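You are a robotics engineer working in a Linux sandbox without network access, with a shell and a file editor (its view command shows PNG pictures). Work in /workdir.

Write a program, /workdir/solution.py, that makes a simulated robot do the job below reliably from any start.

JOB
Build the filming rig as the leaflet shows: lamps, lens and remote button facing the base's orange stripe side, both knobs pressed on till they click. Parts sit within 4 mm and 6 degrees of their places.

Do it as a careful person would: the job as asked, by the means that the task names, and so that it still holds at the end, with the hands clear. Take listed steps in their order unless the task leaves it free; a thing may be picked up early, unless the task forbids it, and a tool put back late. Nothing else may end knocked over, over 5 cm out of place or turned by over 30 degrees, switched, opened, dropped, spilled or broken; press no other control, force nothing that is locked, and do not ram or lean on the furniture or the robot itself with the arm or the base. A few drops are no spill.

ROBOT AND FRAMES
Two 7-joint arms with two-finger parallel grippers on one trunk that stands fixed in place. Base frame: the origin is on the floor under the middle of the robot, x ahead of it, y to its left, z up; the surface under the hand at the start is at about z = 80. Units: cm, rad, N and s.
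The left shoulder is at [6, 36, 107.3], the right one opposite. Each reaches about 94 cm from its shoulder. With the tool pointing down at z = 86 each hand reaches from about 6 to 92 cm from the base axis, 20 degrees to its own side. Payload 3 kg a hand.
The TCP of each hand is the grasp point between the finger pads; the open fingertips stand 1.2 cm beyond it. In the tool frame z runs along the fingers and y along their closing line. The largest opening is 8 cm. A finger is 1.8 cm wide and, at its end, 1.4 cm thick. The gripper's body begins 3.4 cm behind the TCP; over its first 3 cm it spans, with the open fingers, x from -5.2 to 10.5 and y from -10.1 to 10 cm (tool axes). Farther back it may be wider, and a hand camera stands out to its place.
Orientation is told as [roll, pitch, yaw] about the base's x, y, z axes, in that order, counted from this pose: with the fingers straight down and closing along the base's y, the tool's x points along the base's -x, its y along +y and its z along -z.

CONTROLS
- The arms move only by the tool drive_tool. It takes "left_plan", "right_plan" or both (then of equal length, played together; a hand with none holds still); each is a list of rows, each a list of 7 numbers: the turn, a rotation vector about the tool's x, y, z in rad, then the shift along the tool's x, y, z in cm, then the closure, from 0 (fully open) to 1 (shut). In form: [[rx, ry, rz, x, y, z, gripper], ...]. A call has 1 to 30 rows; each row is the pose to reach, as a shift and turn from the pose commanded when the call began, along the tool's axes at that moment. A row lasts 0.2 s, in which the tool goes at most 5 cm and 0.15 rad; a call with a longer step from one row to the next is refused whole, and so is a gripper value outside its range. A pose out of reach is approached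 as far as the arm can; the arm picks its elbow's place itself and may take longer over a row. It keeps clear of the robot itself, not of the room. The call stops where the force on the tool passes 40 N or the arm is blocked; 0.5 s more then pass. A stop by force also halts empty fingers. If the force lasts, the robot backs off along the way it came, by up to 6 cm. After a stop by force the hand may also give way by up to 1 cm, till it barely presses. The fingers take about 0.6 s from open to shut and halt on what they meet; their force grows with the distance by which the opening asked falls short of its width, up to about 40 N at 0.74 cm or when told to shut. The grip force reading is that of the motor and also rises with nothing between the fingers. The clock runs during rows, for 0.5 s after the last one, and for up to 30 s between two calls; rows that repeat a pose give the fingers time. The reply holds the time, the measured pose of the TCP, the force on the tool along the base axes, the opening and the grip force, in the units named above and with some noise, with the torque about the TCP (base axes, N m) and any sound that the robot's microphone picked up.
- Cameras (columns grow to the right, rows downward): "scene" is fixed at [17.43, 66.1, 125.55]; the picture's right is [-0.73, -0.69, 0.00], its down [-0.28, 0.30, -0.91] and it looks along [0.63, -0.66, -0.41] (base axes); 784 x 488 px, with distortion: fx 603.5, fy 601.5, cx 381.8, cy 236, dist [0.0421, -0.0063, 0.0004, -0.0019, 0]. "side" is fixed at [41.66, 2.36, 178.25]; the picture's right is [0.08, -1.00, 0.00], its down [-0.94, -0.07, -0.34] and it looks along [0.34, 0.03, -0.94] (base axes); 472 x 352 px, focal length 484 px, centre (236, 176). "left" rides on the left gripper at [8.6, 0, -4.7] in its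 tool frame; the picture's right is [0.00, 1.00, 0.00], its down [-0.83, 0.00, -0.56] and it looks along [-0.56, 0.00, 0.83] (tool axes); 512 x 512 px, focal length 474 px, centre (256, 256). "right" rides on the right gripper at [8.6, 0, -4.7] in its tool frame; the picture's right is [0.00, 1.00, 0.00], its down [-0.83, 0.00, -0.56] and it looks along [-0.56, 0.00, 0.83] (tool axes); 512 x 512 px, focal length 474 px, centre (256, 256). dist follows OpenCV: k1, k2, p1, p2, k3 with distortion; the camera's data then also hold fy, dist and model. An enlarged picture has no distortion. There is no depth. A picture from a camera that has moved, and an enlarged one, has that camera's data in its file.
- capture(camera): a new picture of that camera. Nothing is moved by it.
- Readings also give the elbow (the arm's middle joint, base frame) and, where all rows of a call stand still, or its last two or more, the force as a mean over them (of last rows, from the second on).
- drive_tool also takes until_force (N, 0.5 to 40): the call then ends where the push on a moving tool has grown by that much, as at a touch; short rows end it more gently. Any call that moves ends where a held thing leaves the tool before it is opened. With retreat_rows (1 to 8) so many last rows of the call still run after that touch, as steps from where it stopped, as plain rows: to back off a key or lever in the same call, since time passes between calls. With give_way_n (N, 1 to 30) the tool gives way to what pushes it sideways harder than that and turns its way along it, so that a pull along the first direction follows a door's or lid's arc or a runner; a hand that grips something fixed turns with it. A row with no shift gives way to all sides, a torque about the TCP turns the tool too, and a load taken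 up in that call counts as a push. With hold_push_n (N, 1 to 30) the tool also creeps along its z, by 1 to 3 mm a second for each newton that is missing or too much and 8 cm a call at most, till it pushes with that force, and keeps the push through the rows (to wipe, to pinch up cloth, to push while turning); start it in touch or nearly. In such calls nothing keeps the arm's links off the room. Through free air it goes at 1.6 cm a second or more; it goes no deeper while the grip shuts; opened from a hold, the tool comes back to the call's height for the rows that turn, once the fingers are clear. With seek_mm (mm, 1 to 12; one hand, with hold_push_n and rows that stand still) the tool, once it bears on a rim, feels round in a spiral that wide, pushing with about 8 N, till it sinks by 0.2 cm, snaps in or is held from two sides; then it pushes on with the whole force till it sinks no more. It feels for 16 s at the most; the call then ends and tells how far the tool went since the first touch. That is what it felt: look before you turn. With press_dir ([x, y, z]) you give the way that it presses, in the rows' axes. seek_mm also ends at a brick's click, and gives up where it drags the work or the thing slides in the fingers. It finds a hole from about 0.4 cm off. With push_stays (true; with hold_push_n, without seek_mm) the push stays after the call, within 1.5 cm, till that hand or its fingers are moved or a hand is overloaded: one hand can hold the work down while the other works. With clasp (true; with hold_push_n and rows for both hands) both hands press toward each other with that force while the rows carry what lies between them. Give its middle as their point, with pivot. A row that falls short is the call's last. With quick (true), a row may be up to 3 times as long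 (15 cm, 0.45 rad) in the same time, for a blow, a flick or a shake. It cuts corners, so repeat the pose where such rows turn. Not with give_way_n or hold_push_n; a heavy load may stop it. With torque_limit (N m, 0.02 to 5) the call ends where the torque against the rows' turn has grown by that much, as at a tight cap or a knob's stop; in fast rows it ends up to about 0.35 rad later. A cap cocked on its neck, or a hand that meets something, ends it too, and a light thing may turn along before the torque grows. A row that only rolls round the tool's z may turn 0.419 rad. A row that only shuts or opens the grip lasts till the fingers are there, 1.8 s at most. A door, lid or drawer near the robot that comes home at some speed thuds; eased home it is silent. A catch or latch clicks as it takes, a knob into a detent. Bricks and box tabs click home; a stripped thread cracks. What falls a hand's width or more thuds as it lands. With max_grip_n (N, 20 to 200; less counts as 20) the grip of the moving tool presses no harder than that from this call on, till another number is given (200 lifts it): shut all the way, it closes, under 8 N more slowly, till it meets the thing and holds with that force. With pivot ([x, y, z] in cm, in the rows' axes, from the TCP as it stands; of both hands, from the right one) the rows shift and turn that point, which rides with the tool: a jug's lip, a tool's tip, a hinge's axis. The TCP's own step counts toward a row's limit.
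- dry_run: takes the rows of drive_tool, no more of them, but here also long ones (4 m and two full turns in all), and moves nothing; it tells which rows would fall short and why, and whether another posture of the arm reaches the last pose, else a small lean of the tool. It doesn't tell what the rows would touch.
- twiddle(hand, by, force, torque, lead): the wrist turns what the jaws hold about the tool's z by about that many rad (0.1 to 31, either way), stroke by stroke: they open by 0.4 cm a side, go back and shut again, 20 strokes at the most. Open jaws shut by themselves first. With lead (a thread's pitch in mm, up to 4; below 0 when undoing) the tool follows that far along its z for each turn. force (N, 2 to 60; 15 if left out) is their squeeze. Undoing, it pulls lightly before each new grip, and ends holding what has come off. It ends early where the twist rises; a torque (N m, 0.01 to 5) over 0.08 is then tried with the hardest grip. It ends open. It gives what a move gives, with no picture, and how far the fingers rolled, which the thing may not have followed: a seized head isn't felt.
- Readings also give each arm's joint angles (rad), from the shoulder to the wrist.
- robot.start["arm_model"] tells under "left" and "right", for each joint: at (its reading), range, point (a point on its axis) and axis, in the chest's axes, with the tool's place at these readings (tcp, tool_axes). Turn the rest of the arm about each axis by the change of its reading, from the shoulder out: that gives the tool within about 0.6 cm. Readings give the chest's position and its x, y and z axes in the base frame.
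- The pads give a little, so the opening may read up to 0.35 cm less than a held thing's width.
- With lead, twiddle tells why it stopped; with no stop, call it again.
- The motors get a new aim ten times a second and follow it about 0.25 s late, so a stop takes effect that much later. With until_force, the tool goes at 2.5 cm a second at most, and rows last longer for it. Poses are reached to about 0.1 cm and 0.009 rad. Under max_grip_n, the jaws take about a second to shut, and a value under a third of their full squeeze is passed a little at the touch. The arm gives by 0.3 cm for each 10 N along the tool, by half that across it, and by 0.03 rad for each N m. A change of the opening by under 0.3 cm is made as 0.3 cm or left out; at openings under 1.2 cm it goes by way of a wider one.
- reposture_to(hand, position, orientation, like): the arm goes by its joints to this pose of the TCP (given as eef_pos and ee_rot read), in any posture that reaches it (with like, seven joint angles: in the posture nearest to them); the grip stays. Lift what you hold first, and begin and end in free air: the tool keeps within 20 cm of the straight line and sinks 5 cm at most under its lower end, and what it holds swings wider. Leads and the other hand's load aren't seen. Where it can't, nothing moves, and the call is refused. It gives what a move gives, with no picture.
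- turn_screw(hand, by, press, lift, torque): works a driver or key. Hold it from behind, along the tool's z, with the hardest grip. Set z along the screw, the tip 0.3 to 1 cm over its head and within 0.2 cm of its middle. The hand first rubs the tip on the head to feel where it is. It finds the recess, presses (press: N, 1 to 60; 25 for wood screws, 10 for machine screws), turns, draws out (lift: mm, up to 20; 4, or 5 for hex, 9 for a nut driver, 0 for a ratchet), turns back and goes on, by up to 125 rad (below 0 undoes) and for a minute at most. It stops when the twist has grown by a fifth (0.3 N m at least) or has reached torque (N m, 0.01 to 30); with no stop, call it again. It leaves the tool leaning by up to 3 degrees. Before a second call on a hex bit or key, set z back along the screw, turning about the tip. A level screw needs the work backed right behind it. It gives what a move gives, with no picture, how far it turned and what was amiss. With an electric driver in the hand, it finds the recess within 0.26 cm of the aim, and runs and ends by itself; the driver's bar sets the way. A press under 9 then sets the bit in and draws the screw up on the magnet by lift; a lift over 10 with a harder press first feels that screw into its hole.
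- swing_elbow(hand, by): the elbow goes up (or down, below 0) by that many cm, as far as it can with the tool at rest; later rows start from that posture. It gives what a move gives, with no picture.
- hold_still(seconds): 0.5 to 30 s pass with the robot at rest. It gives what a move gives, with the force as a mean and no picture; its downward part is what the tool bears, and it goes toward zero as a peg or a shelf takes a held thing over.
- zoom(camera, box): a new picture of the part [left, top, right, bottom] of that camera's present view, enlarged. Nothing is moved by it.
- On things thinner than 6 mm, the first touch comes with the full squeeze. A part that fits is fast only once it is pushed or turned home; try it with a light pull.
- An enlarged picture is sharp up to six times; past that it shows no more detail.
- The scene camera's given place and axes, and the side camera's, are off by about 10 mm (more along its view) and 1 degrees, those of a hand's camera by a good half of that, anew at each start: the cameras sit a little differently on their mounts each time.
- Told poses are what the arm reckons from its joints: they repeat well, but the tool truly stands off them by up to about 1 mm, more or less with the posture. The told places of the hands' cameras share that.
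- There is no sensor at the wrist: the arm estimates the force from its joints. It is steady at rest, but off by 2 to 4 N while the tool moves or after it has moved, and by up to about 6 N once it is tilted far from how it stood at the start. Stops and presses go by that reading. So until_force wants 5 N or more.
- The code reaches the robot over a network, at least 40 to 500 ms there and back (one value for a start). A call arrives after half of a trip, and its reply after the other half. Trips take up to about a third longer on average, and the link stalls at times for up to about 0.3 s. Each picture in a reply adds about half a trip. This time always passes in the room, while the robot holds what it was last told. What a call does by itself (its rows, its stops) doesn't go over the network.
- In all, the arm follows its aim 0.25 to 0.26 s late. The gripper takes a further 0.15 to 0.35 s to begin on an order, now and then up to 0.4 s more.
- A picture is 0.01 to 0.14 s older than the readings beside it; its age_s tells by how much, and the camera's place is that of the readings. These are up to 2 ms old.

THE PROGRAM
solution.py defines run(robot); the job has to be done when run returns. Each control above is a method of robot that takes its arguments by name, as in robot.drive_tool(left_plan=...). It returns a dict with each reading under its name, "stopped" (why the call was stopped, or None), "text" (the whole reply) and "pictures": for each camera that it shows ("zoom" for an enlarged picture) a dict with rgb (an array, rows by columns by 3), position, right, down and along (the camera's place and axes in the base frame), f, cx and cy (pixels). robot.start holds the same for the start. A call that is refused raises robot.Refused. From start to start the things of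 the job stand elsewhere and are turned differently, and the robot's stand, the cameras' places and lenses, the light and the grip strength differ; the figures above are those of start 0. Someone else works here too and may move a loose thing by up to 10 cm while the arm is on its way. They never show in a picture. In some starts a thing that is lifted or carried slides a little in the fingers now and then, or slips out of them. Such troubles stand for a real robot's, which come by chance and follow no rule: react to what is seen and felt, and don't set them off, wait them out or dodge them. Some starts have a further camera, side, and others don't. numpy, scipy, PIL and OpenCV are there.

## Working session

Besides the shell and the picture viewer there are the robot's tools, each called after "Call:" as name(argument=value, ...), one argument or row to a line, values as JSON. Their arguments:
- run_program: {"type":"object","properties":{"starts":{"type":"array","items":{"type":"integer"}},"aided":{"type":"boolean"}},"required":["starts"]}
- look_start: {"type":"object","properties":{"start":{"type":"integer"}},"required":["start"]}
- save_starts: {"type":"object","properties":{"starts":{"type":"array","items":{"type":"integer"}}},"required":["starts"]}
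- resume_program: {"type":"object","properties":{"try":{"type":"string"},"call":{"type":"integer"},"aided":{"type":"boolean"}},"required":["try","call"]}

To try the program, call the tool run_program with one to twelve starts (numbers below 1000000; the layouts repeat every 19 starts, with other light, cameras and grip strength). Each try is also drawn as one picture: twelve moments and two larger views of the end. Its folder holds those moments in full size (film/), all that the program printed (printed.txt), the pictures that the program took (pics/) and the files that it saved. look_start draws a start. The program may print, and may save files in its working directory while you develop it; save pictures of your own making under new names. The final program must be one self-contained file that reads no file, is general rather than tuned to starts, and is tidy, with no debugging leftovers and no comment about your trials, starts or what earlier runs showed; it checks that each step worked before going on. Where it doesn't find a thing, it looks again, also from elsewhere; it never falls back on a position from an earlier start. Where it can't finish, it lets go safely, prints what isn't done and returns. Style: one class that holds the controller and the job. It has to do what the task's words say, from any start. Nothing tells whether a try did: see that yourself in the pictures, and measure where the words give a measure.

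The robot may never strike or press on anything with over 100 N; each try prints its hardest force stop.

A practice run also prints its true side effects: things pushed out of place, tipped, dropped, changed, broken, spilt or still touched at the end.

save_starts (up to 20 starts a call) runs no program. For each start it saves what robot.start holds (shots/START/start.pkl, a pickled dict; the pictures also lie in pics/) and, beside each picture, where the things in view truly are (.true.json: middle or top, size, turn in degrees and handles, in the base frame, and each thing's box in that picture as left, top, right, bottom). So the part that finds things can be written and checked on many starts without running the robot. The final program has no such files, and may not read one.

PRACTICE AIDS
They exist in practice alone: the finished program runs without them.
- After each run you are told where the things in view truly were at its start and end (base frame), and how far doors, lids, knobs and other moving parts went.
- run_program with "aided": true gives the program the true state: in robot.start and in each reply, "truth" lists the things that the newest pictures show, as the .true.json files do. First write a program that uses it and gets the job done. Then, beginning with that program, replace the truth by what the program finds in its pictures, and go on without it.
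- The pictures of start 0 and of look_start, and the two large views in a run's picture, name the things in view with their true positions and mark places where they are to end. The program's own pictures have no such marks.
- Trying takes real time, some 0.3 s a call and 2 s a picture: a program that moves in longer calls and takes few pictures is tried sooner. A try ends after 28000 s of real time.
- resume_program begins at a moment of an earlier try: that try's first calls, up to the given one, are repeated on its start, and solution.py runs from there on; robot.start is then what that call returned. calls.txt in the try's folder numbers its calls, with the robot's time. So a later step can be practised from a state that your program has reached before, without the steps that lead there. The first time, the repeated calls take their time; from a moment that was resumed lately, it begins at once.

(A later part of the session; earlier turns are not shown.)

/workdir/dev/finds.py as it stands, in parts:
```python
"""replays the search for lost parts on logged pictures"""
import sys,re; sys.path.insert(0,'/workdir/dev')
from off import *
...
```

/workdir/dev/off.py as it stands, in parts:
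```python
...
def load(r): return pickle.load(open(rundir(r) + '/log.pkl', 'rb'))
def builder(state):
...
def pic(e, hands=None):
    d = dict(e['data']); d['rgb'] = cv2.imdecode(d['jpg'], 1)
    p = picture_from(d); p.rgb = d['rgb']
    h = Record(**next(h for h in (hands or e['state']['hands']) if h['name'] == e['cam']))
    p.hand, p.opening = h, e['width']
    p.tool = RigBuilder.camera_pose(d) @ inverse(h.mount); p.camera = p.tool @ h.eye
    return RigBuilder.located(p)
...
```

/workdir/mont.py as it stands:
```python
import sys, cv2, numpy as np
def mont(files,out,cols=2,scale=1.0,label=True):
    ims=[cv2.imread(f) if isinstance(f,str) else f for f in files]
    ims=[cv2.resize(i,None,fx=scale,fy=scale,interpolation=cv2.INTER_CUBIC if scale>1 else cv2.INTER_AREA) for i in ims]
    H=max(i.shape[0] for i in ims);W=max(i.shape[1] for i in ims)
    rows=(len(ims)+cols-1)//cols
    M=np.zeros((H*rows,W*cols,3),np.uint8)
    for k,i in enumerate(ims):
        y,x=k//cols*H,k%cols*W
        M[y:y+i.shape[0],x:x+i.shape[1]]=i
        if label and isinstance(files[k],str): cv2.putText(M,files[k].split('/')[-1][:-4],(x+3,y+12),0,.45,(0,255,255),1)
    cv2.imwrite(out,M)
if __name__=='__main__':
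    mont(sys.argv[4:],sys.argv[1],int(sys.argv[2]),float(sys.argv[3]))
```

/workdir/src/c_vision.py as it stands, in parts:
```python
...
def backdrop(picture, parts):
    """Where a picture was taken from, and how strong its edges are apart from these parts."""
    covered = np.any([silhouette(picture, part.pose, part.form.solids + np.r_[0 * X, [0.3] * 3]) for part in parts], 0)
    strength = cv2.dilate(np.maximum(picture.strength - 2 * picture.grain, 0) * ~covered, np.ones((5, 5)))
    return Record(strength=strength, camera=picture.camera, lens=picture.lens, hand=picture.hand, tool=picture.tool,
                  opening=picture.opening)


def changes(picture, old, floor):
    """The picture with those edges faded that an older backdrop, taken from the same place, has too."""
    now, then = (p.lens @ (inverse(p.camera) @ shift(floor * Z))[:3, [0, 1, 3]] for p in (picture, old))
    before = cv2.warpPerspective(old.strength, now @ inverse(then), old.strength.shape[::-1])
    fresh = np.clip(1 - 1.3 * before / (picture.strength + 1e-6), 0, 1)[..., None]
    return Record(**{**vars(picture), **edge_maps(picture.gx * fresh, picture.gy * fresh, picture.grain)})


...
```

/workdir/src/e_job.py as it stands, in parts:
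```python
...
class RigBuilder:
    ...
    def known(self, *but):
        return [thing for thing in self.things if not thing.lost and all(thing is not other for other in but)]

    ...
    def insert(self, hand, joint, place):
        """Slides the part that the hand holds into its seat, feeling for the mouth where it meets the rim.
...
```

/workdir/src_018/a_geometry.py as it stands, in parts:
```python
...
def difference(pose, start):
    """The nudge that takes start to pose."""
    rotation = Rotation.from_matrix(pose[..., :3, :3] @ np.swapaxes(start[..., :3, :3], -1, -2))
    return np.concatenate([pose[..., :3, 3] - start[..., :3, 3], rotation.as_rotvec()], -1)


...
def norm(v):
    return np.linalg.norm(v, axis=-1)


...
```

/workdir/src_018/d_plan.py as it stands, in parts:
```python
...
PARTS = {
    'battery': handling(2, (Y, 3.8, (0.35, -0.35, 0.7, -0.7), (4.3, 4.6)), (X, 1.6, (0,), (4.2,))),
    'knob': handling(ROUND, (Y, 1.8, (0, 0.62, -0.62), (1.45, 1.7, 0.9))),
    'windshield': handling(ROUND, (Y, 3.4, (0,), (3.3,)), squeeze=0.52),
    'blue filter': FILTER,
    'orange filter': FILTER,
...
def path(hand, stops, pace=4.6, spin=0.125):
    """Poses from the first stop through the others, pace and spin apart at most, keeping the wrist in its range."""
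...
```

```bash
cd /workdir && awk '/DROP remote/{f=1} f' runs/020_start7/trace.txt | grep -E "remote|picture|EXC|PLAN|< " | grep -vE "reject" | cut -c1-170 | awk '/DONE remote/{print; exit} 1' | tail -n +3 | grep -v "obs" | head -70
```

```text
[ 136.1 c54] EXC in advance RuntimeError('the remote slipped out of the fingers')
[ 141.5 c57] picture 18
[ 146.4 c59] picture 19
[ 146.4 c59] INSPECTED open ['remote', 'windshield', 'right post'] lost ['remote']
[ 146.4 c59] < recover 
[ 152.7 c61] picture 20
[ 157.8 c63] picture 21
[ 157.8 c63] < find_in_seat False
[ 163.3 c65] picture 22
[ 171.1 c68] picture 23
[ 176.2 c70] picture 24
[ 176.2 c70]   accept remote q0.87 e115 [ 59.8 -18.5  81.9] err [0.02 0.01 0.04] tilt 106/73
[ 176.2 c70]   pick remote 3 0.45 cpu 21
[ 204.6 c73] picture 25
[ 208.8 c75] picture 26
[ 208.8 c75]   accept remote q0.86 e182 [ 59.8 -18.5  81.9] err [0.02 0.01 0.04] tilt 106/73
[ 208.8 c75]   pick remote 5 0.42000000000000004 cpu 28
[ 208.8 c75] FOUND remote [ 59.82 -18.49  81.94] [ 96.9 -26.  133.2] cpu 53 err [0.02 0.01 0.04] tilt 106/73
[ 208.8 c76] PLAN remote right cost 7.9 w3 STATION [ 57. -21.  80.] [0.88 0.   4.2 ] [12. 14.] 160 19.3 -> [-40. -40.] 135 31.8 cpu 1.8
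[ 247.4 c79] picture 27
[ 247.4 c79]   trk remote True err [-0.16 -0.03  0.08] tilt 106/74
[ 254.9 c83] < take True
[ 259.2 c85] picture 28
[ 259.2 c85]   trk remote True err [-0.13 -0.03 -0.06] tilt 179/1
[ 267.4 c90] picture 29
[ 267.4 c90]   trk remote True err [-0.11 -0.11  0.03] tilt 180/0
[ 267.4 c90] < stand 
[ 267.4 c91] PLAN remote right cost 1.4 w3  [0.  0.  4.2] [-0. -0.] 134 27.5 -> [0. 0.] 0 18.6 cpu 0.2
[ 271.8 c93] picture 30
[ 271.8 c93]   trk remote True err [-0.23 -0.01  0.02] tilt 180/3
[ 279.5 c97] < take True
[ 286.2 c100] picture 31
[ 286.2 c100]   trk remote False err [ 0.17  0.01 -0.07] tilt 179/0
[ 289.8 c102] picture 32
[ 289.8 c102]   trk remote False err [ 0.2   0.03 -0.01] tilt 179/0
[ 297.6 c106] picture 33
[ 297.6 c106]   trk remote True err [ 0.07  0.04 -0.08] tilt 180/1
[ 297.6 c106] < stand 
[ 297.6 c106] < set_down 
[ 297.6 c106] EXC in insert RuntimeError('the remote or the base is not where it was')
[ 297.6 c106] EXC in advance RuntimeError('the remote or the base is not where it was')
[ 304.4 c109] picture 34
[ 309.3 c111] picture 35
[ 309.3 c111] INSPECTED open ['remote', 'windshield', 'right post'] lost []
[ 309.3 c111] < recover 
[ 313.6 c113] PLAN remote left cost 1.7 w3  [0.  0.  4.2] [0. 0.] 0 12.1 -> [ 0. -0.] 0 2.6 cpu 0.2
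[ 318.1 c115] picture 36
[ 318.1 c115]   trk remote True err [ 0.09  0.   -0.06] tilt 180/1
[ 325.9 c119] < take True
[ 327.9 c121] picture 37
[ 327.9 c121]   trk remote False err [ 0.12 -0.01 -0.02] tilt 180/0
[ 331.6 c123] picture 38
[ 331.6 c123]   trk remote False err [ 0.18 -0.02 -0.03] tilt 180/0
[ 339.9 c127] picture 39
[ 339.9 c127]   trk remote True err [ 0.11  0.   -0.05] tilt 180/1
[ 339.9 c127] < stand 
[ 339.9 c127] < set_down 
[ 339.9 c127] EXC in insert RuntimeError('the remote or the base is not where it was')
[ 339.9 c127] EXC in advance RuntimeError('the remote or the base is not where it was')
[ 346.6 c130] picture 40
[ 351.4 c132] picture 41
[ 351.4 c132] INSPECTED open ['remote', 'windshield', 'right post'] lost []
[ 351.4 c132] < recover 
[ 351.4 c133] PLAN remote left cost 2.0 w3  [0.  0.  4.2] [0. 0.] -180 12.0 -> [0. 0.] -180 2.5 cpu 0.2
[ 362.7 c136] picture 42
[ 362.7 c136]   trk remote True err [-0.07  0.1   0.04] tilt 180/0
[ 370.2 c140] < take True
[ 372.2 c142] picture 43
[ 372.2 c142]   trk remote True err [-0.16  0.16  0.06] tilt 180/0
[ 376.5 c144] picture 44
```

```bash
cd /workdir && for s in 4 10; do echo == $s; awk '/camera slipped/{f=1} f' runs/020_start$s/trace.txt | grep -vE "obs|trk|reject|picture|pick" | cut -c1-250 | awk '/FOUND/{g=1} g' | head -7; done; echo == 17;  awk '/knob slipped/{f=1} f' runs/020_start17/trace.txt | grep -E "knob|EXC in adv|seek|picture" | grep -vE "obs|reject|pick " | cut -c1-170 | head -48
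```

```text
== 4
== 10
== 17
[1210.4 c478] EXC in insert RuntimeError('the knob slipped out of the fingers')
[1210.4 c478] EXC in advance RuntimeError('the knob slipped out of the fingers')
[1215.7 c481] picture 135
[1220.2 c483] picture 136
[1220.2 c483] INSPECTED open ['left knob'] lost ['knob']
[1230.5 c485] picture 137
[1234.9 c487] picture 138
[1238.3 c489] picture 139
[1241.5 c491] picture 140
[1245.3 c493] picture 141
[1245.3 c493]   accept knob q0.75 e71 [73.1 27.6 81.2] err [ -6.7   43.64 -16.65] tilt 3/0 BIG
[1255.0 c495] picture 142
[1258.6 c497] picture 143
[1258.6 c497]   accept knob q0.79 e122 [73.1 27.6 81.3] err [ -6.7   43.64 -16.65] tilt 3/0 BIG
[1258.6 c497] FOUND knob [73.1  27.64 81.25] [-0.  -0.1 40.2] cpu 25 err [ -6.7   43.64 -16.65] tilt 3/0 BIG
[1258.6 c498] PLAN left knob left cost 2.0 w1.8  [0.  0.  1.7] [ -5. -14.] -20 17.5 -> [ -0. -12.] 0 4.0 cpu 1.0
[1276.8 c500] picture 144
[1276.8 c500]   trk knob True err [ -6.57  43.64 -16.54] tilt 3/0 BIG
[1286.0 c506] picture 145
[1286.0 c506]   trk knob True err [ 0.23 21.97  5.46] tilt 3/3 BIG
[1290.2 c508] picture 146
[1290.2 c508]   trk knob True err [ 0.16 21.96  1.83] tilt 3/4 BIG
[1293.9 c510] drive l 2 {'hold_push_n': 10, 'seek_mm': 3} [79.91, 6.21, 99.47] F [0.5, -1.0, 6.3] w 1.67 j [0.8, 0.9, -0.6, 1.1, 0.4, 1.1, 0.2]  the left tool went since 
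[1311.1 c511] picture 147
[1311.1 c511]   trk knob True err [ 0.09 22.19  0.81] tilt 3/5 BIG
[1314.4 c514] picture 148
[1314.4 c514]   trk knob True err [ 0.17 22.04  1.86] tilt 3/4 BIG
[1318.1 c516] drive l 2 {'hold_push_n': 10, 'seek_mm': 4} [79.91, 6.04, 99.46] F [-0.3, 0.6, 6.1] w 1.67 j [0.8, 0.9, -0.6, 1.1, 0.4, 1.0, 0.3]  the left tool went since 
[1335.4 c517] picture 149
[1335.4 c517]   trk knob True err [ 0.08 22.    0.8 ] tilt 3/4 BIG
[1338.6 c520] picture 150
[1338.6 c520]   trk knob True err [ 0.07 22.06  1.86] tilt 3/4 BIG
[1341.9 c522] drive l 2 {'hold_push_n': 10, 'seek_mm': 6} [79.77, 5.49, 99.49] F [0.6, 1.0, 5.3] w 1.67 j [0.8, 0.8, -0.5, 1.2, 0.4, 1.0, 0.2]  the left tool went since t
[1359.1 c523] picture 151
[1359.1 c523]   trk knob True err [-0.06 21.43  0.81] tilt 3/4 BIG
[1362.4 c525] EXC in insert RuntimeError('the knob does not go into its seat')
[1362.4 c525] EXC in advance RuntimeError('the knob does not go into its seat')
[1364.0 c527] PLAN left knob left cost 2.7 w1.8  [ 0.013 -0.032  1.547] [  0. -14.] 0 3.8 -> [  0. -14.] 0 4.7 cpu 0.2
[1365.6 c529] picture 152
[1365.6 c529]   trk knob True err [ 0.32 21.9   5.3 ] tilt 3/4 BIG
[1369.2 c531] picture 153
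[1369.2 c531]   trk knob True err [ 0.11 21.89  1.84] tilt 3/4 BIG
[1372.3 c533] drive l 2 {'hold_push_n': 10, 'seek_mm': 3} [79.87, 6.25, 99.49] F [0.3, -1.2, 6.6] w 1.67 j [0.7, 0.8, -0.5, 1.2, 0.3, 1.0, 0.2]  the left tool went since 
[1389.6 c534] picture 154
[1389.6 c534]   trk knob True err [ 0.08 22.23  0.83] tilt 3/4 BIG
[1392.9 c537] picture 155
[1392.9 c537]   trk knob True err [ 0.08 21.93  1.83] tilt 3/4 BIG
[1396.1 c539] drive l 2 {'hold_push_n': 10, 'seek_mm': 4} [79.75, 5.97, 99.49] F [1.4, -1.3, 5.7] w 1.67 j [0.7, 0.8, -0.5, 1.2, 0.3, 1.0, 0.3]  the left tool went since 
```

```bash
cd /workdir && for s in 4 10; do echo == $s; awk '/camera slipped/{f=1} f' runs/020_start$s/trace.txt | grep -vE "obs|trk|reject|picture|pick" | cut -c1-290 | head -5; done; grep -B8 "camera slipped" runs/020_start10/trace.txt | cut -c1-200 | head -12; python3 dev/off.py 020_start17 "142 143 144 146" /tmp/a.png 1.2 4 "150 150 370 512" x
```

```text
== 4
[ 748.9 c285] EXC in insert RuntimeError('the camera slipped out of the fingers')
[ 748.9 c285] EXC in advance RuntimeError('the camera slipped out of the fingers')
[ 748.9 c286] drive r 9 {'until_force': 20} [72.2, -7.33, 102.72] F [0.0, -0.2, -0.2] w 0.0 j [0.3, 0.5, 0.1, 1.5, -0.1, 1.0, 0.5] 
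[ 751.4 c287] drive r 10  [60.95, 15.05, 112.75] F [-1.2, -0.1, 0.9] w 7.99 j [0.7, 0.8, 0.1, 0.8, -0.0, 1.6, 1.6] 
[ 754.1 c289] drive r 16  [64.33, -8.47, 112.73] F [-0.1, 0.7, 2.0] w 7.99 j [0.3, 0.3, 0.2, 1.6, -0.1, 1.3, -0.4] 
== 10
[ 625.2 c223] EXC in take RuntimeError('the camera slipped out of the fingers')
[ 625.2 c223] EXC in advance RuntimeError('the camera slipped out of the fingers')
[ 625.2 c224] drive r 9 {'until_force': 20} [70.33, -37.97, 90.23] F [-1.2, -2.4, -3.0] w 0.0 j [2.3, -0.8, -2.2, 1.8, -0.8, 1.0, 0.4] 
[ 627.9 c225] drive r 14  [65.54, 0.33, 108.75] F [-2.2, -0.3, -1.3] w 7.96 j [2.9, -1.1, -1.6, 1.3, -1.1, 1.7, 1.7]  right hand out of reach, approached as far as the arm can: row 10 (row 10: joint 1 at its end (1 is at the shoulder); short by 1.0 cm and 0.017 rad)
[ 631.2 c225] EXC in inspect RuntimeError('the right hand was stopped on its way')
[ 616.6 c219] picture 64
[ 616.6 c219]   obs camera q0.88 s1.00 d[ 0.1  -0.09  0.01] [-0.7 -0.  -0.2] sd[0.04 0.03 0.06]
[ 616.6 c219]   trk camera True err [ 0.07 -0.   -0.1 ] tilt 0/1
[ 616.6 c220] drive r 2  [70.31, -37.96, 86.22] F [-2.3, -1.5, -0.4] w 6.67 j [2.3, -0.8, -2.2, 1.8, -0.8, 0.9, 0.4] 
[ 619.3 c221] drive r 6 {'until_force': 10} [70.33, -37.96, 83.85] F [-1.2, -0.2, -0.4] w 6.67 j [2.3, -0.9, -2.3, 1.8, -0.8, 0.9, 0.5] 
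[ 621.5 c222] drive r 1  [70.39, -38.0, 83.78] F [-3.2, -0.3, -1.0] w 5.38 j [2.3, -0.9, -2.3, 1.8, -0.8, 0.9, 0.5] 
[ 623.1 c223] DROP camera row 1
[ 623.1 c223] drive r 5  [70.38, -37.96, 86.27] F [-2.5, -0.3, -0.8] w 6.86 j [2.3, -0.8, -2.2, 1.8, -0.8, 0.9, 0.4] the held thing left the tool
[ 625.2 c223] EXC in take RuntimeError('the camera slipped out of the fingers')
[ 625.2 c223] EXC in advance RuntimeError('the camera slipped out of the fingers')
```

View /tmp/a.png

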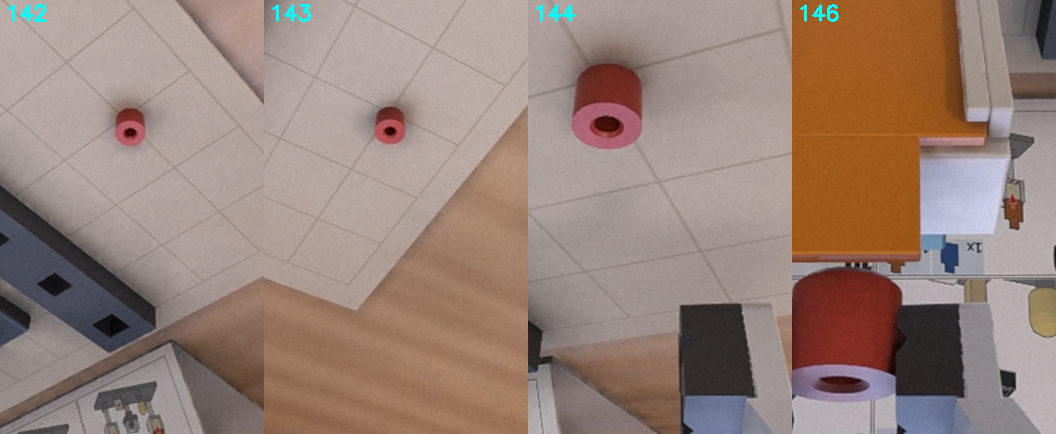

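```bash
cd /workdir && awk '/PLAN camera/{f=1} f' runs/020_start10/trace.txt | grep -E "drive|repos|PLAN" | cut -c1-150 | head -3;  grep -B30 "PLAN camera" runs/020_start10/trace.txt | grep -E "drive r|repos" | cut -c1-150 | tail -3; grep -E "drive r|repos" runs/020_start10/trace.txt | awk '/c225\]/{exit} 1' | tail -22 | cut -c1-150 | sed 's/F \[[^]]*\]//'; echo == 4; awk '/camera slipped/{f=1} f' runs/020_start4/trace.txt | grep -vE "obs|trk|reject|picture|pick" | cut -c1-290 | sed -n '6,22p' | sed 's/F \[[^]]*\]//'
```

```text
[ 612.9 c217] PLAN camera right cost 1.4 w5.38  [0.  0.  3.4] [-0.  0.] 0 16.2 -> [0. 0.] 0 5.6 cpu 0.5
[ 612.9 c218] drive r 11  [70.18, -37.81, 90.51] F [-2.7, 0.9, -1.3] w 6.67 j [2.3, -0.8, -2.2, 1.8, -0.7, 1.0, 0.4] 
[ 616.6 c220] drive r 2  [70.31, -37.96, 86.22] F [-2.3, -1.5, -0.4] w 6.67 j [2.3, -0.8, -2.2, 1.8, -0.8, 0.9, 0.4] 
[ 399.7 c127] drive r 8 {'until_force': 6} [63.82, -4.96, 82.71]  w 3.08 j [1.0, 0.7, -0.5, 1.8, 0.5, 0.8, 0.2] stopped in row 7 (r
[ 402.1 c128] drive r 1  [63.81, -4.94, 82.71]  w 4.56 j [1.0, 0.7, -0.5, 1.8, 0.5, 0.8, 0.2] 
[ 403.6 c129] drive r 6  [63.83, -4.91, 89.65]  w 4.56 j [1.0, 0.6, -0.6, 1.8, 0.4, 0.9, 0.2] 
[ 405.7 c131] drive r 12  [40.2, -45.05, 113.9]  w 4.56 j [0.7, -0.9, -0.7, 2.5, -0.5, 1.5, 0.2] 
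[ 460.6 c151] drive r 17  [62.31, 15.44, 97.16]  w 2.89 j [1.1, 0.9, -0.5, 1.1, 0.4, 1.3, -1.0] 
[ 466.3 c153] drive r 2  [62.37, 15.57, 92.71]  w 2.89 j [1.1, 0.9, -0.6, 1.1, 0.5, 1.2, -1.0] 
[ 468.9 c154] drive r 6 {'until_force': 10} [62.38, 15.58, 90.14]  w 2.89 j [1.1, 1.0, -0.5, 1.1, 0.5, 1.2, -1.0] 
[ 471.2 c155] drive r 1  [62.36, 15.59, 90.15]  w 1.56 j [1.1, 1.0, -0.5, 1.1, 0.5, 1.2, -1.0] 
[ 472.8 c156] drive r 2  [62.37, 15.57, 92.58]  w 1.56 j [1.1, 0.9, -0.5, 1.1, 0.5, 1.2, -1.0] 
[ 474.3 c157] drive r 19  [74.05, -16.14, 98.24]  w 1.56 j [0.9, 0.8, -0.9, 1.4, 0.6, 1.2, -0.0] 
[ 479.3 c159] drive r 9 {'until_force': 10} [74.14, -15.99, 94.75]  w 1.56 j [0.9, 0.8, -0.9, 1.5, 0.7, 1.2, -0.1] 
[ 483.8 c161] drive r 15 {'until_force': 8} [74.18, -15.99, 91.36]  w 1.56 j [0.9, 0.9, -0.8, 1.5, 0.7, 1.1, -0.1] stopped in row 1
[ 489.6 c162] drive r 1  [74.18, -15.99, 91.36]  w 2.77 j [0.9, 0.9, -0.8, 1.5, 0.7, 1.1, -0.1] 
[ 491.2 c163] drive r 6  [74.19, -16.01, 98.35]  w 2.77 j [0.9, 0.8, -0.8, 1.4, 0.6, 1.2, -0.0] 
[ 493.5 c165] drive r 11  [39.93, -44.99, 113.77]  w 2.77 j [0.8, -1.0, -0.7, 2.5, -0.6, 1.5, 0.3] 
[ 501.4 c168] repos l 0 {'hand': 'left', 'position': [40.0, 45.0, 114.0], 'orientation': [0, 0, 0], 'like': [0.188, -0.337, 0.145, 2.405, 0.056, 1.072
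[ 612.9 c218] drive r 11  [70.18, -37.81, 90.51]  w 6.67 j [2.3, -0.8, -2.2, 1.8, -0.7, 1.0, 0.4] 
[ 616.6 c220] drive r 2  [70.31, -37.96, 86.22]  w 6.67 j [2.3, -0.8, -2.2, 1.8, -0.8, 0.9, 0.4] 
[ 619.3 c221] drive r 6 {'until_force': 10} [70.33, -37.96, 83.85]  w 6.67 j [2.3, -0.9, -2.3, 1.8, -0.8, 0.9, 0.5] 
[ 621.5 c222] drive r 1  [70.39, -38.0, 83.78]  w 5.38 j [2.3, -0.9, -2.3, 1.8, -0.8, 0.9, 0.5] 
[ 623.1 c223] drive r 5  [70.38, -37.96, 86.27]  w 6.86 j [2.3, -0.8, -2.2, 1.8, -0.8, 0.9, 0.4] the held thing left the tool
[ 625.2 c224] drive r 9 {'until_force': 20} [70.33, -37.97, 90.23]  w 0.0 j [2.3, -0.8, -2.2, 1.8, -0.8, 1.0, 0.4] 
== 4
[ 758.8 c290] INSPECTED open ['camera', 'right lamp', 'left lamp'] lost ['camera']
[ 758.8 c290] < recover 
[ 758.8 c291] drive r 16  [60.86, 15.02, 112.62]  w 7.99 j [0.7, 0.8, 0.1, 0.8, -0.0, 1.6, 1.6] 
[ 766.4 c293] drive r 16  [64.41, -8.44, 112.71]  w 7.99 j [0.3, 0.3, 0.2, 1.6, -0.1, 1.3, -0.4] 
[ 770.9 c294] < find_in_seat False
[ 770.9 c295] drive r 8  [65.63, -33.72, 111.93]  w 7.99 j [-0.0, 0.1, 0.1, 1.8, -0.0, 1.2, -1.1] 
[ 774.7 c297] drive r 17  [62.14, 12.94, 104.03]  w 4.49 j [0.7, 0.7, 0.1, 1.2, -0.2, 1.3, 1.5] 
[ 779.7 c299] drive r 14  [39.82, -44.88, 114.0]  w 4.49 j [0.2, -0.7, -0.4, 2.5, -0.2, 1.3, -0.0] 
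[ 784.0 c300] drive l 12  [67.27, 11.85, 106.36]  w 4.54 j [0.4, 0.4, -0.0, 1.5, -0.0, 1.3, -0.6] 
[ 788.0 c302] drive l 10  [39.89, 45.01, 113.89]  w 4.54 j [0.1, -0.7, -0.3, 2.5, -0.2, 1.3, -0.1] 
[ 810.7 c303] drive r 10  [40.49, -8.81, 117.61]  w 7.99 j [0.5, -0.3, 0.1, 2.1, 0.1, 1.5, 0.6] 
[ 813.4 c305] drive r 11  [67.27, -3.93, 106.29]  w 4.49 j [0.4, 0.5, 0.1, 1.3, -0.1, 1.4, -0.4] 
[ 817.1 c307] drive r 11  [39.91, -44.94, 114.06]  w 4.49 j [0.0, -0.7, -0.2, 2.5, -0.1, 1.3, -0.1] 
[ 820.9 c308] drive l 15  [62.04, -4.87, 104.2]  w 4.54 j [0.4, 0.5, 0.3, 1.5, -0.2, 1.2, 1.5] 
[ 824.6 c310] drive l 13  [39.85, 44.96, 113.94]  w 4.54 j [0.1, -0.7, -0.3, 2.5, -0.2, 1.3, -0.1] 
[ 842.0 c311] drive r 10  [60.1, -14.77, 111.87]  w 7.99 j [0.2, 0.1, 0.2, 1.9, -0.0, 1.2, 1.0] 
[ 844.8 c313] drive r 8  [39.9, -44.93, 114.02]  w 7.99 j [0.0, -0.7, -0.2, 2.5, -0.1, 1.3, -0.1] 
```

```bash
cd /workdir && awk '/long post slipped/{f=1} f' runs/020_start14/trace.txt | grep -E "FOUND|PLAN|until_force': 10|EXC in adv|trk long|DONE" | cut -c1-215 | head -44
```

```text
[ 430.6 c162] EXC in advance RuntimeError('the long post slipped out of the fingers')
[ 498.4 c182] FOUND long post [60.78  8.32 81.23] [ 33.1 108.  108. ] cpu 62 err [-0.02  0.02 -0.07] tilt 90/90
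[ 498.4 c183] PLAN right post left cost 1.3 w1.58  [0.  0.  9.3] [  0. -15.] 1 15.6 -> [ -0. -15.] 0 2.1 cpu 4.0
[ 531.4 c185]   trk long post True err [ 0.01 -0.04 -0.01] tilt 0/0
[ 533.5 c187] drive l 6 {'until_force': 10} [74.39, 20.44, 90.11] F [-1.1, -2.2, -0.4] w 2.92 j [0.1, 0.6, 0.1, 1.8, -0.2, 0.5, 0.4] 
[ 540.9 c191]   trk long post True err [-0.01 -0.06 -0.05] tilt 1/1
[ 540.9 c192] drive l 10 {'until_force': 10} [74.15, -11.02, 94.67] F [-0.8, -2.9, -1.2] w 1.55 j [0.6, 1.0, 0.1, 0.9, -0.3, 1.1, 0.7] 
[ 544.6 c193]   trk long post True err [-0.04 -0.03  0.08] tilt 0/0
[ 552.4 c197]   trk long post True err [-0.04 -0.07  0.04] tilt 0/0
[ 552.4 c197] DONE right post [-0.02  0.    0.01] [ 0.3 -0.2 -0.5] abs [ 74.06 -11.07  87.64] [ 0.2 -0.3 -0.4]
[ 552.4 c198] PLAN short post left cost 0.6 w1.58  [0.  0.  5.9] [ 1. -1.] -1 16.6 -> [-0. -0.] -90 3.7 cpu 0.4
[ 558.7 c202] drive l 6 {'until_force': 10} [68.41, 20.46, 86.72] F [-0.3, -1.5, 0.7] w 2.77 j [0.1, 0.6, 0.1, 1.8, -0.1, 0.7, 0.3] 
[ 567.6 c207] drive l 10 {'until_force': 10} [74.09, -0.02, 91.34] F [-0.6, -1.9, -1.1] w 1.55 j [0.3, 0.9, 0.4, 1.1, -0.3, 1.2, -1.0] 
[ 579.6 c212] DONE short post [ 0.04 -0.   -0.01] [-0.2  0.1 -0.6] abs [74.18  0.04 85.6 ] [-0.3  0.1 -0.6]
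[ 579.6 c213] PLAN left post left cost 6.7 w1.58  [0.7 0.  9.3] [ 46. -31.] -124 16.8 -> [ -0. -34.] 0 18.2 cpu 3.3
[ 587.6 c215]   trk long post True err [ 0.07  0.04 -0.05] tilt 90/90
[ 589.4 c217] drive l 6 {'until_force': 10} [58.52, 4.72, 82.2] F [-1.9, -1.5, 0.2] w 2.77 j [0.7, 0.7, 0.1, 1.8, -1.1, 1.2, -0.7] stopped in row 6 (left hand): the force on the too
[ 591.6 c217] EXC in advance RuntimeError('the fingers do not get round the long post')
[ 602.9 c222]   trk long post True err [-0.03  0.03 -0.07] tilt 0/0
[ 602.9 c222]   trk long post True err [ 0.04 -0.08 -0.09] tilt 0/0
[ 602.9 c223] PLAN left post left cost 6.7 w1.58  [-0.7  0.   9.3] [ 47. -31.] -124 16.8 -> [ -0. -34.] 0 18.2 cpu 2.8
[ 616.3 c226]   trk long post True err [ 0.07  0.05 -0.08] tilt 90/90
[ 618.2 c228] drive l 6 {'until_force': 10} [58.4, 4.74, 82.3] F [-2.8, -3.3, 2.4] w 2.92 j [0.7, 0.7, 0.1, 1.8, -1.1, 1.2, -0.7] stopped in row 6 (left hand): the force on the too
[ 620.2 c228] EXC in advance RuntimeError('the fingers do not get round the long post')
[ 631.6 c233]   trk long post True err [ 0.   -0.04 -0.09] tilt 0/0
[ 631.6 c233]   trk long post True err [ 0.05 -0.08 -0.1 ] tilt 0/0
[ 631.6 c234] PLAN left post left cost 8.3 w1.58  [0.7 0.  9.3] [ 47. -31.] -124 16.8 -> [ -0. -34.] 0 18.2 cpu 3.0
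[ 645.5 c237]   trk long post True err [ 0.08  0.04 -0.07] tilt 90/90
[ 647.4 c239] drive l 6 {'until_force': 10} [58.38, 4.73, 82.27] F [-2.4, -3.8, -1.5] w 2.92 j [0.7, 0.7, 0.0, 1.8, -1.1, 1.2, -0.7] stopped in row 6 (left hand): the force on the too
[ 649.5 c239] EXC in advance RuntimeError('the fingers do not get round the long post')
[ 660.8 c244]   trk long post True err [-0.01 -0.04 -0.09] tilt 0/0
[ 660.8 c244]   trk long post True err [ 0.04 -0.08 -0.1 ] tilt 0/0
[ 660.8 c245] PLAN left post left cost 8.3 w1.58  [-0.7  0.   9.3] [ 47. -31.] -124 16.8 -> [ -0. -34.] 0 18.2 cpu 2.3
[ 672.9 c248]   trk long post True err [ 0.06  0.06 -0.07] tilt 90/90
[ 674.9 c250] drive l 6 {'until_force': 10} [58.44, 4.79, 82.28] F [-2.5, -3.3, -0.9] w 2.89 j [0.7, 0.7, 0.0, 1.8, -1.1, 1.2, -0.7] stopped in row 6 (left hand): the force on the too
[ 676.9 c250] EXC in advance RuntimeError('the fingers do not get round the long post')
[ 688.3 c255]   trk long post True err [ 0.   -0.04 -0.1 ] tilt 0/1
[ 688.3 c255]   trk long post True err [ 0.07 -0.09 -0.11] tilt 0/0
[ 688.3 c256] PLAN left post left cost 8.4 w1.58 STATION [51.  0. 80.] [0.7 0.  9.3] [ 37. -25.] -124 17.9 -> [-32. -32.] -45 34.3 cpu 3.1
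[ 701.8 c259]   trk long post True err [ 0.11  0.11 -0.1 ] tilt 90/90
[ 703.6 c261] drive l 6 {'until_force': 10} [58.7, 5.07, 81.98] F [-2.4, -5.5, 3.3] w 2.89 j [0.7, 0.7, 0.1, 1.8, -1.0, 1.0, -0.7] 
[ 710.1 c264] EXC in advance RuntimeError('the long post slipped out of the fingers')
[ 720.2 c269]   trk long post True err [ 0.   -0.05 -0.09] tilt 0/0
[ 720.2 c269]   trk long post True err [ 0.04 -0.08 -0.1 ] tilt 0/0
```

```bash
cd /workdir && awk '/camera slipped/{f=1} f' runs/020_start4/trace.txt | grep -E "accept|reject|pick|FOUND|EXC in adv|PLAN|out of reach|trk blue" | cut -c1-330 | sed 's/F \[[^]]*\]//' | awk '/reject/{n++; if(n>4) next} /pick/{n=0} 1' | head -40; echo; grep -E "FOUND|PLAN|until_force': 10|EXC in adv|trk micro|DONE|< drag" runs/020_start4/trace.txt | cut -c1-200 | head -22
```

```text
[ 748.9 c285] EXC in advance RuntimeError('the camera slipped out of the fingers')
[ 770.9 c294]   reject camera q0.22 e-10 [74.2  6.4 93.2] 
[ 788.0 c301]   reject camera q0.35 e13 [ 69.2 -29.3  83.8] 
[ 788.0 c301]   reject camera q0.31 e8 [ 69.5 -30.1  83. ] 
[ 788.0 c301]   reject camera q0.28 e2 [ 65.7 -30.2  82.2] 
[ 788.0 c301]   pick camera 3 0.45 cpu 19
[ 824.6 c309]   reject camera q0.34 e11 [ 66.  -28.3  83.8] 
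[ 824.6 c309]   reject camera q0.33 e7 [ 67.9 -29.   84.1] 
[ 824.6 c309]   reject camera q0.31 e5 [ 69.  -29.4  82.2] 
[ 824.6 c309]   reject camera q0.26 e1 [76.  30.  84.8] 
[ 824.6 c309]   pick camera 3 0.45 cpu 13
[ 855.0 c317]   reject camera q0.38 e17 [ 69.5 -29.8  82.6] 
[ 855.0 c317]   reject camera q0.35 e10 [68.1 33.6 83.3] 
[ 855.0 c317]   reject camera q0.32 e8 [67.9 34.4 85. ] 
[ 855.0 c317]   reject camera q0.32 e8 [67.7 34.7 84.3] 
[ 855.0 c317]   pick camera 3 0.45 cpu 12
[ 879.0 c325]   reject camera q0.42 e18 [ 68.8 -29.6  83.2] 
[ 879.0 c325]   reject camera q0.36 e12 [ 66.  -30.1  83.1] 
[ 879.0 c325]   reject camera q0.37 e12 [ 68.2 -30.1  83.7] 
[ 879.0 c325]   reject camera q0.35 e11 [79.3 36.3 83.4] 
[ 879.0 c325]   pick camera 3 0.45 cpu 15
[ 903.6 c330]   reject camera q0.39 e23 [86.2  1.8 83.9] 
[ 903.6 c330]   reject camera q0.44 e20 [86.8 19.9 84.1] 
[ 903.6 c330]   reject camera q0.28 e-3 [67.8 -9.1 86. ] 
[ 903.6 c330]   pick camera 2 0.52 cpu 9
[ 923.8 c335]   accept camera q0.55 e48 [86.2 -8.6 83.8] err [ 12.15 -13.55  -5.17] tilt 0/111 BIG
[ 923.8 c335]   pick camera 2 0.52 cpu 13
[ 948.2 c340]   reject camera q0.43 e48 [86.2 -8.  82.8] 
[ 948.2 c340]   reject camera q0.39 e36 [ 87.3 -10.4  83.5] 
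[ 948.2 c340]   reject camera q0.38 e34 [ 87.3 -11.8  83.5] 
[ 948.2 c340]   reject camera q0.36 e24 [86.2 -9.6 82.9] 
[ 948.2 c340]   pick camera 4 0.49 cpu 27
[ 982.3 c344]   reject camera q0.40 e20 [ 69.7 -29.4  81.8] 
[ 982.3 c344]   reject camera q0.36 e15 [ 87.7 -11.8  84.2] 
[ 982.3 c344]   reject camera q0.29 e6 [ 70.6 -11.1  84.3] 
[ 982.3 c344]   reject camera q0.31 e5 [ 70.2 -11.9  82.8] 
[ 982.3 c344]   pick camera 2 0.52 cpu 14
[1005.4 c349]   accept camera q0.52 e43 [77.9 -2.5 83.8] err [ 3.81 -7.46 -5.22] tilt 0/121 BIG
[1005.4 c349]   pick camera 2 0.52 cpu 12
[1028.2 c354]   reject camera q0.32 e12 [78.2 -3.7 82.7] 

[  80.9 c28] PLAN microphone left cost 0.6 w1.8  [0.  0.  5.9] [-1.  1.] -26 5.3 -> [ 0. -0.] -30 12.0 cpu 0.5
[  86.2 c30]   trk microphone True err [ 0.08 -0.04  0.02] tilt 0/0
[  88.3 c32] drive l 6 {'until_force': 10} [80.42, 25.47, 86.89] F [-0.2, -0.9, 0.5] w 3.05 j [-0.0, 0.9, 0.3, 1.3, -0.2, 1.0, -0.2] 
[  95.0 c35] EXC in advance RuntimeError('the microphone slipped out of the fingers')
[ 165.7 c56] FOUND microphone [66.24 19.61 82.12] [-76.4 -45.9 -97.5] cpu 62 err [ 0.04  0.01 -0.08] tilt 77/76
[ 214.1 c62] < drag True
[ 214.1 c62] EXC in advance RuntimeError('no grasp brings the microphone to its place')
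[ 278.9 c83] FOUND microphone [62.49 12.89 81.33] [-91.6 -51.5 -91.7] cpu 40 err [ 0.09 -0.01 -0.07] tilt 90/90
[ 306.6 c85] PLAN microphone right cost 9.1 w1.8 STATION [65.  2. 81.] [-0.62  0.    5.9 ] [ 0. -0.] 59 3.7 -> [ 0. -0.] 135 11.4 cpu 4.5
[ 311.2 c87]   trk microphone True err [ 0.16  0.07 -0.1 ] tilt 90/89
[ 313.3 c89] drive r 6 {'until_force': 10} [63.69, 14.81, 81.91] F [-0.9, 0.1, 1.6] w 3.1 j [0.4, 1.1, 0.5, 1.1, -0.5, 1.1, -0.1] 
[ 321.0 c93]   trk microphone True err [0.02 0.03 0.03] tilt 90/90
[ 328.2 c98]   trk microphone True err [ 0.12  0.06 -0.1 ] tilt 90/90
[ 328.2 c99] PLAN microphone right cost 6.4 w1.8  [-0.62  0.    5.9 ] [-40. -39.] 135 9.9 -> [ 17. -30.] 30 12.0 cpu 3.8
[ 335.6 c101]   trk microphone True err [ 0.26 -0.01 -0.01] tilt 90/89
[ 337.7 c103] drive r 6 {'until_force': 10} [60.31, 6.96, 82.34] F [-1.5, 2.4, 4.5] w 2.95 j [0.6, 0.9, 0.3, 1.5, -1.3, 1.4, -0.8] stopped in row 6 (right hand): the force on the to
[ 339.6 c103] EXC in advance RuntimeError('the fingers do not get round the microphone')
[ 354.6 c110] PLAN microphone right cost 6.1 w1.8  [0.62 0.   5.9 ] [-39. -40.] 135 10.0 -> [ 17. -30.] 30 11.9 cpu 5.5
[ 366.5 c112]   trk microphone True err [ 0.27 -0.04 -0.06] tilt 90/89
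[ 368.6 c114] drive r 6 {'until_force': 10} [60.33, 6.98, 82.29] F [-0.5, 1.1, 5.0] w 3.12 j [0.6, 0.9, 0.4, 1.5, -1.3, 1.4, -0.8] stopped in row 6 (right hand): the force on the to
[ 370.7 c114] EXC in advance RuntimeError('the fingers do not get round the microphone')
[ 385.6 c121] PLAN microphone right cost 6.5 w1.8 STATION [62.  5. 80.] [-0.62  0.    5.9 ] [-32. -32.] 135 10.8 -> [ 22. -39.] 30 22.3 cpu 5.3
```

```bash
cd /workdir && grep -E "picture" runs/020_start4/trace.txt | awk '/c(296|298|301|312|316|343|344)\]/' | tr '\n' ' '; awk '/camera slipped/{f=1} f' runs/020_start4/trace.txt | grep -E "out of reach|stopped in" | cut -c1-330 | head -2;  awk '/camera slipped/{f=1} f' runs/020_start4/trace.txt | grep -B3 -m1 "out of reach" | cut -c1-150
```

```text
[ 774.7 c296] picture 86 [ 779.7 c298] picture 87 [ 788.0 c301] picture 88 [ 844.8 c312] picture 92 [ 982.3 c344] picture 105 [1104.3 c371] drive r 17  [62.94, 2.67, 105.86] F [-1.4, -0.6, 0.5] w 4.49 j [2.9, -1.1, -1.6, 1.4, -1.1, 1.6, 1.4]  right hand out of reach, approached as far as the arm can: row 12 (row 12: joint 1 at its end (1 is at the shoulder); short by 0.9 cm and 0.035 rad)
[1108.2 c372] drive r 9 {'until_force': 20} [62.9, 2.65, 106.88] F [0.2, -1.0, -0.1] w 4.49 j [2.9, -1.1, -1.6, 1.4, -1.1, 1.6, 1.4]  right hand out of reach, approached as far as the arm can: row 3 (row 3: joint 1 at its end (1 is at the shoulder); short by 0.4 cm and 0.0 rad)
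[1088.2 c368] drive l 5  [40.01, 45.0, 114.02] F [-0.5, 1.0, -0.1] w 8.0 j [0.4, -0.8, -0.5, 2.5, -0.3, 1.4, 0.1] 
[1101.1 c369] drive r 12  [65.79, -33.73, 111.86] F [-0.5, -0.1, 2.4] w 7.99 j [2.0, -0.5, -1.7, 1.8, -0.5, 1.3, -0.8] 
[1104.3 c370] picture 116
[1104.3 c371] drive r 17  [62.94, 2.67, 105.86] F [-1.4, -0.6, 0.5] w 4.49 j [2.9, -1.1, -1.6, 1.4, -1.1, 1.6, 1.4]  right hand out of reach, approach
```

```bash
cd /workdir && cat > /tmp/v.py <<'E'
import sys; sys.path.insert(0,'/workdir/dev')
from off import *
L=load('020_start4'); H=L['end']['hands']; st=builder(L['log'][12]['state'])
olds=[pic(e,H) for e in L['log'][:12]]; B=[backdrop(p,[t for t in st.known() if t.kind in PARTS]) for p in olds]
ims=[]
for i in (86,92):
    p=pic(L['log'][i],H); k=int(np.argmin([norm(difference(p.tool,o.tool)) for o in B])); c=changes(p,B[k],st.floor)
    ims+=[olds[k].rgb[...,::-1].copy(),p.rgb[...,::-1].copy(),cv2.cvtColor(np.uint8(np.clip(c.strength*12,0,255)),cv2.COLOR_GRAY2BGR)]
mont(ims,'/tmp/a.png',3,1)
E
python3 /tmp/v.py
```

```text
(no output)
```

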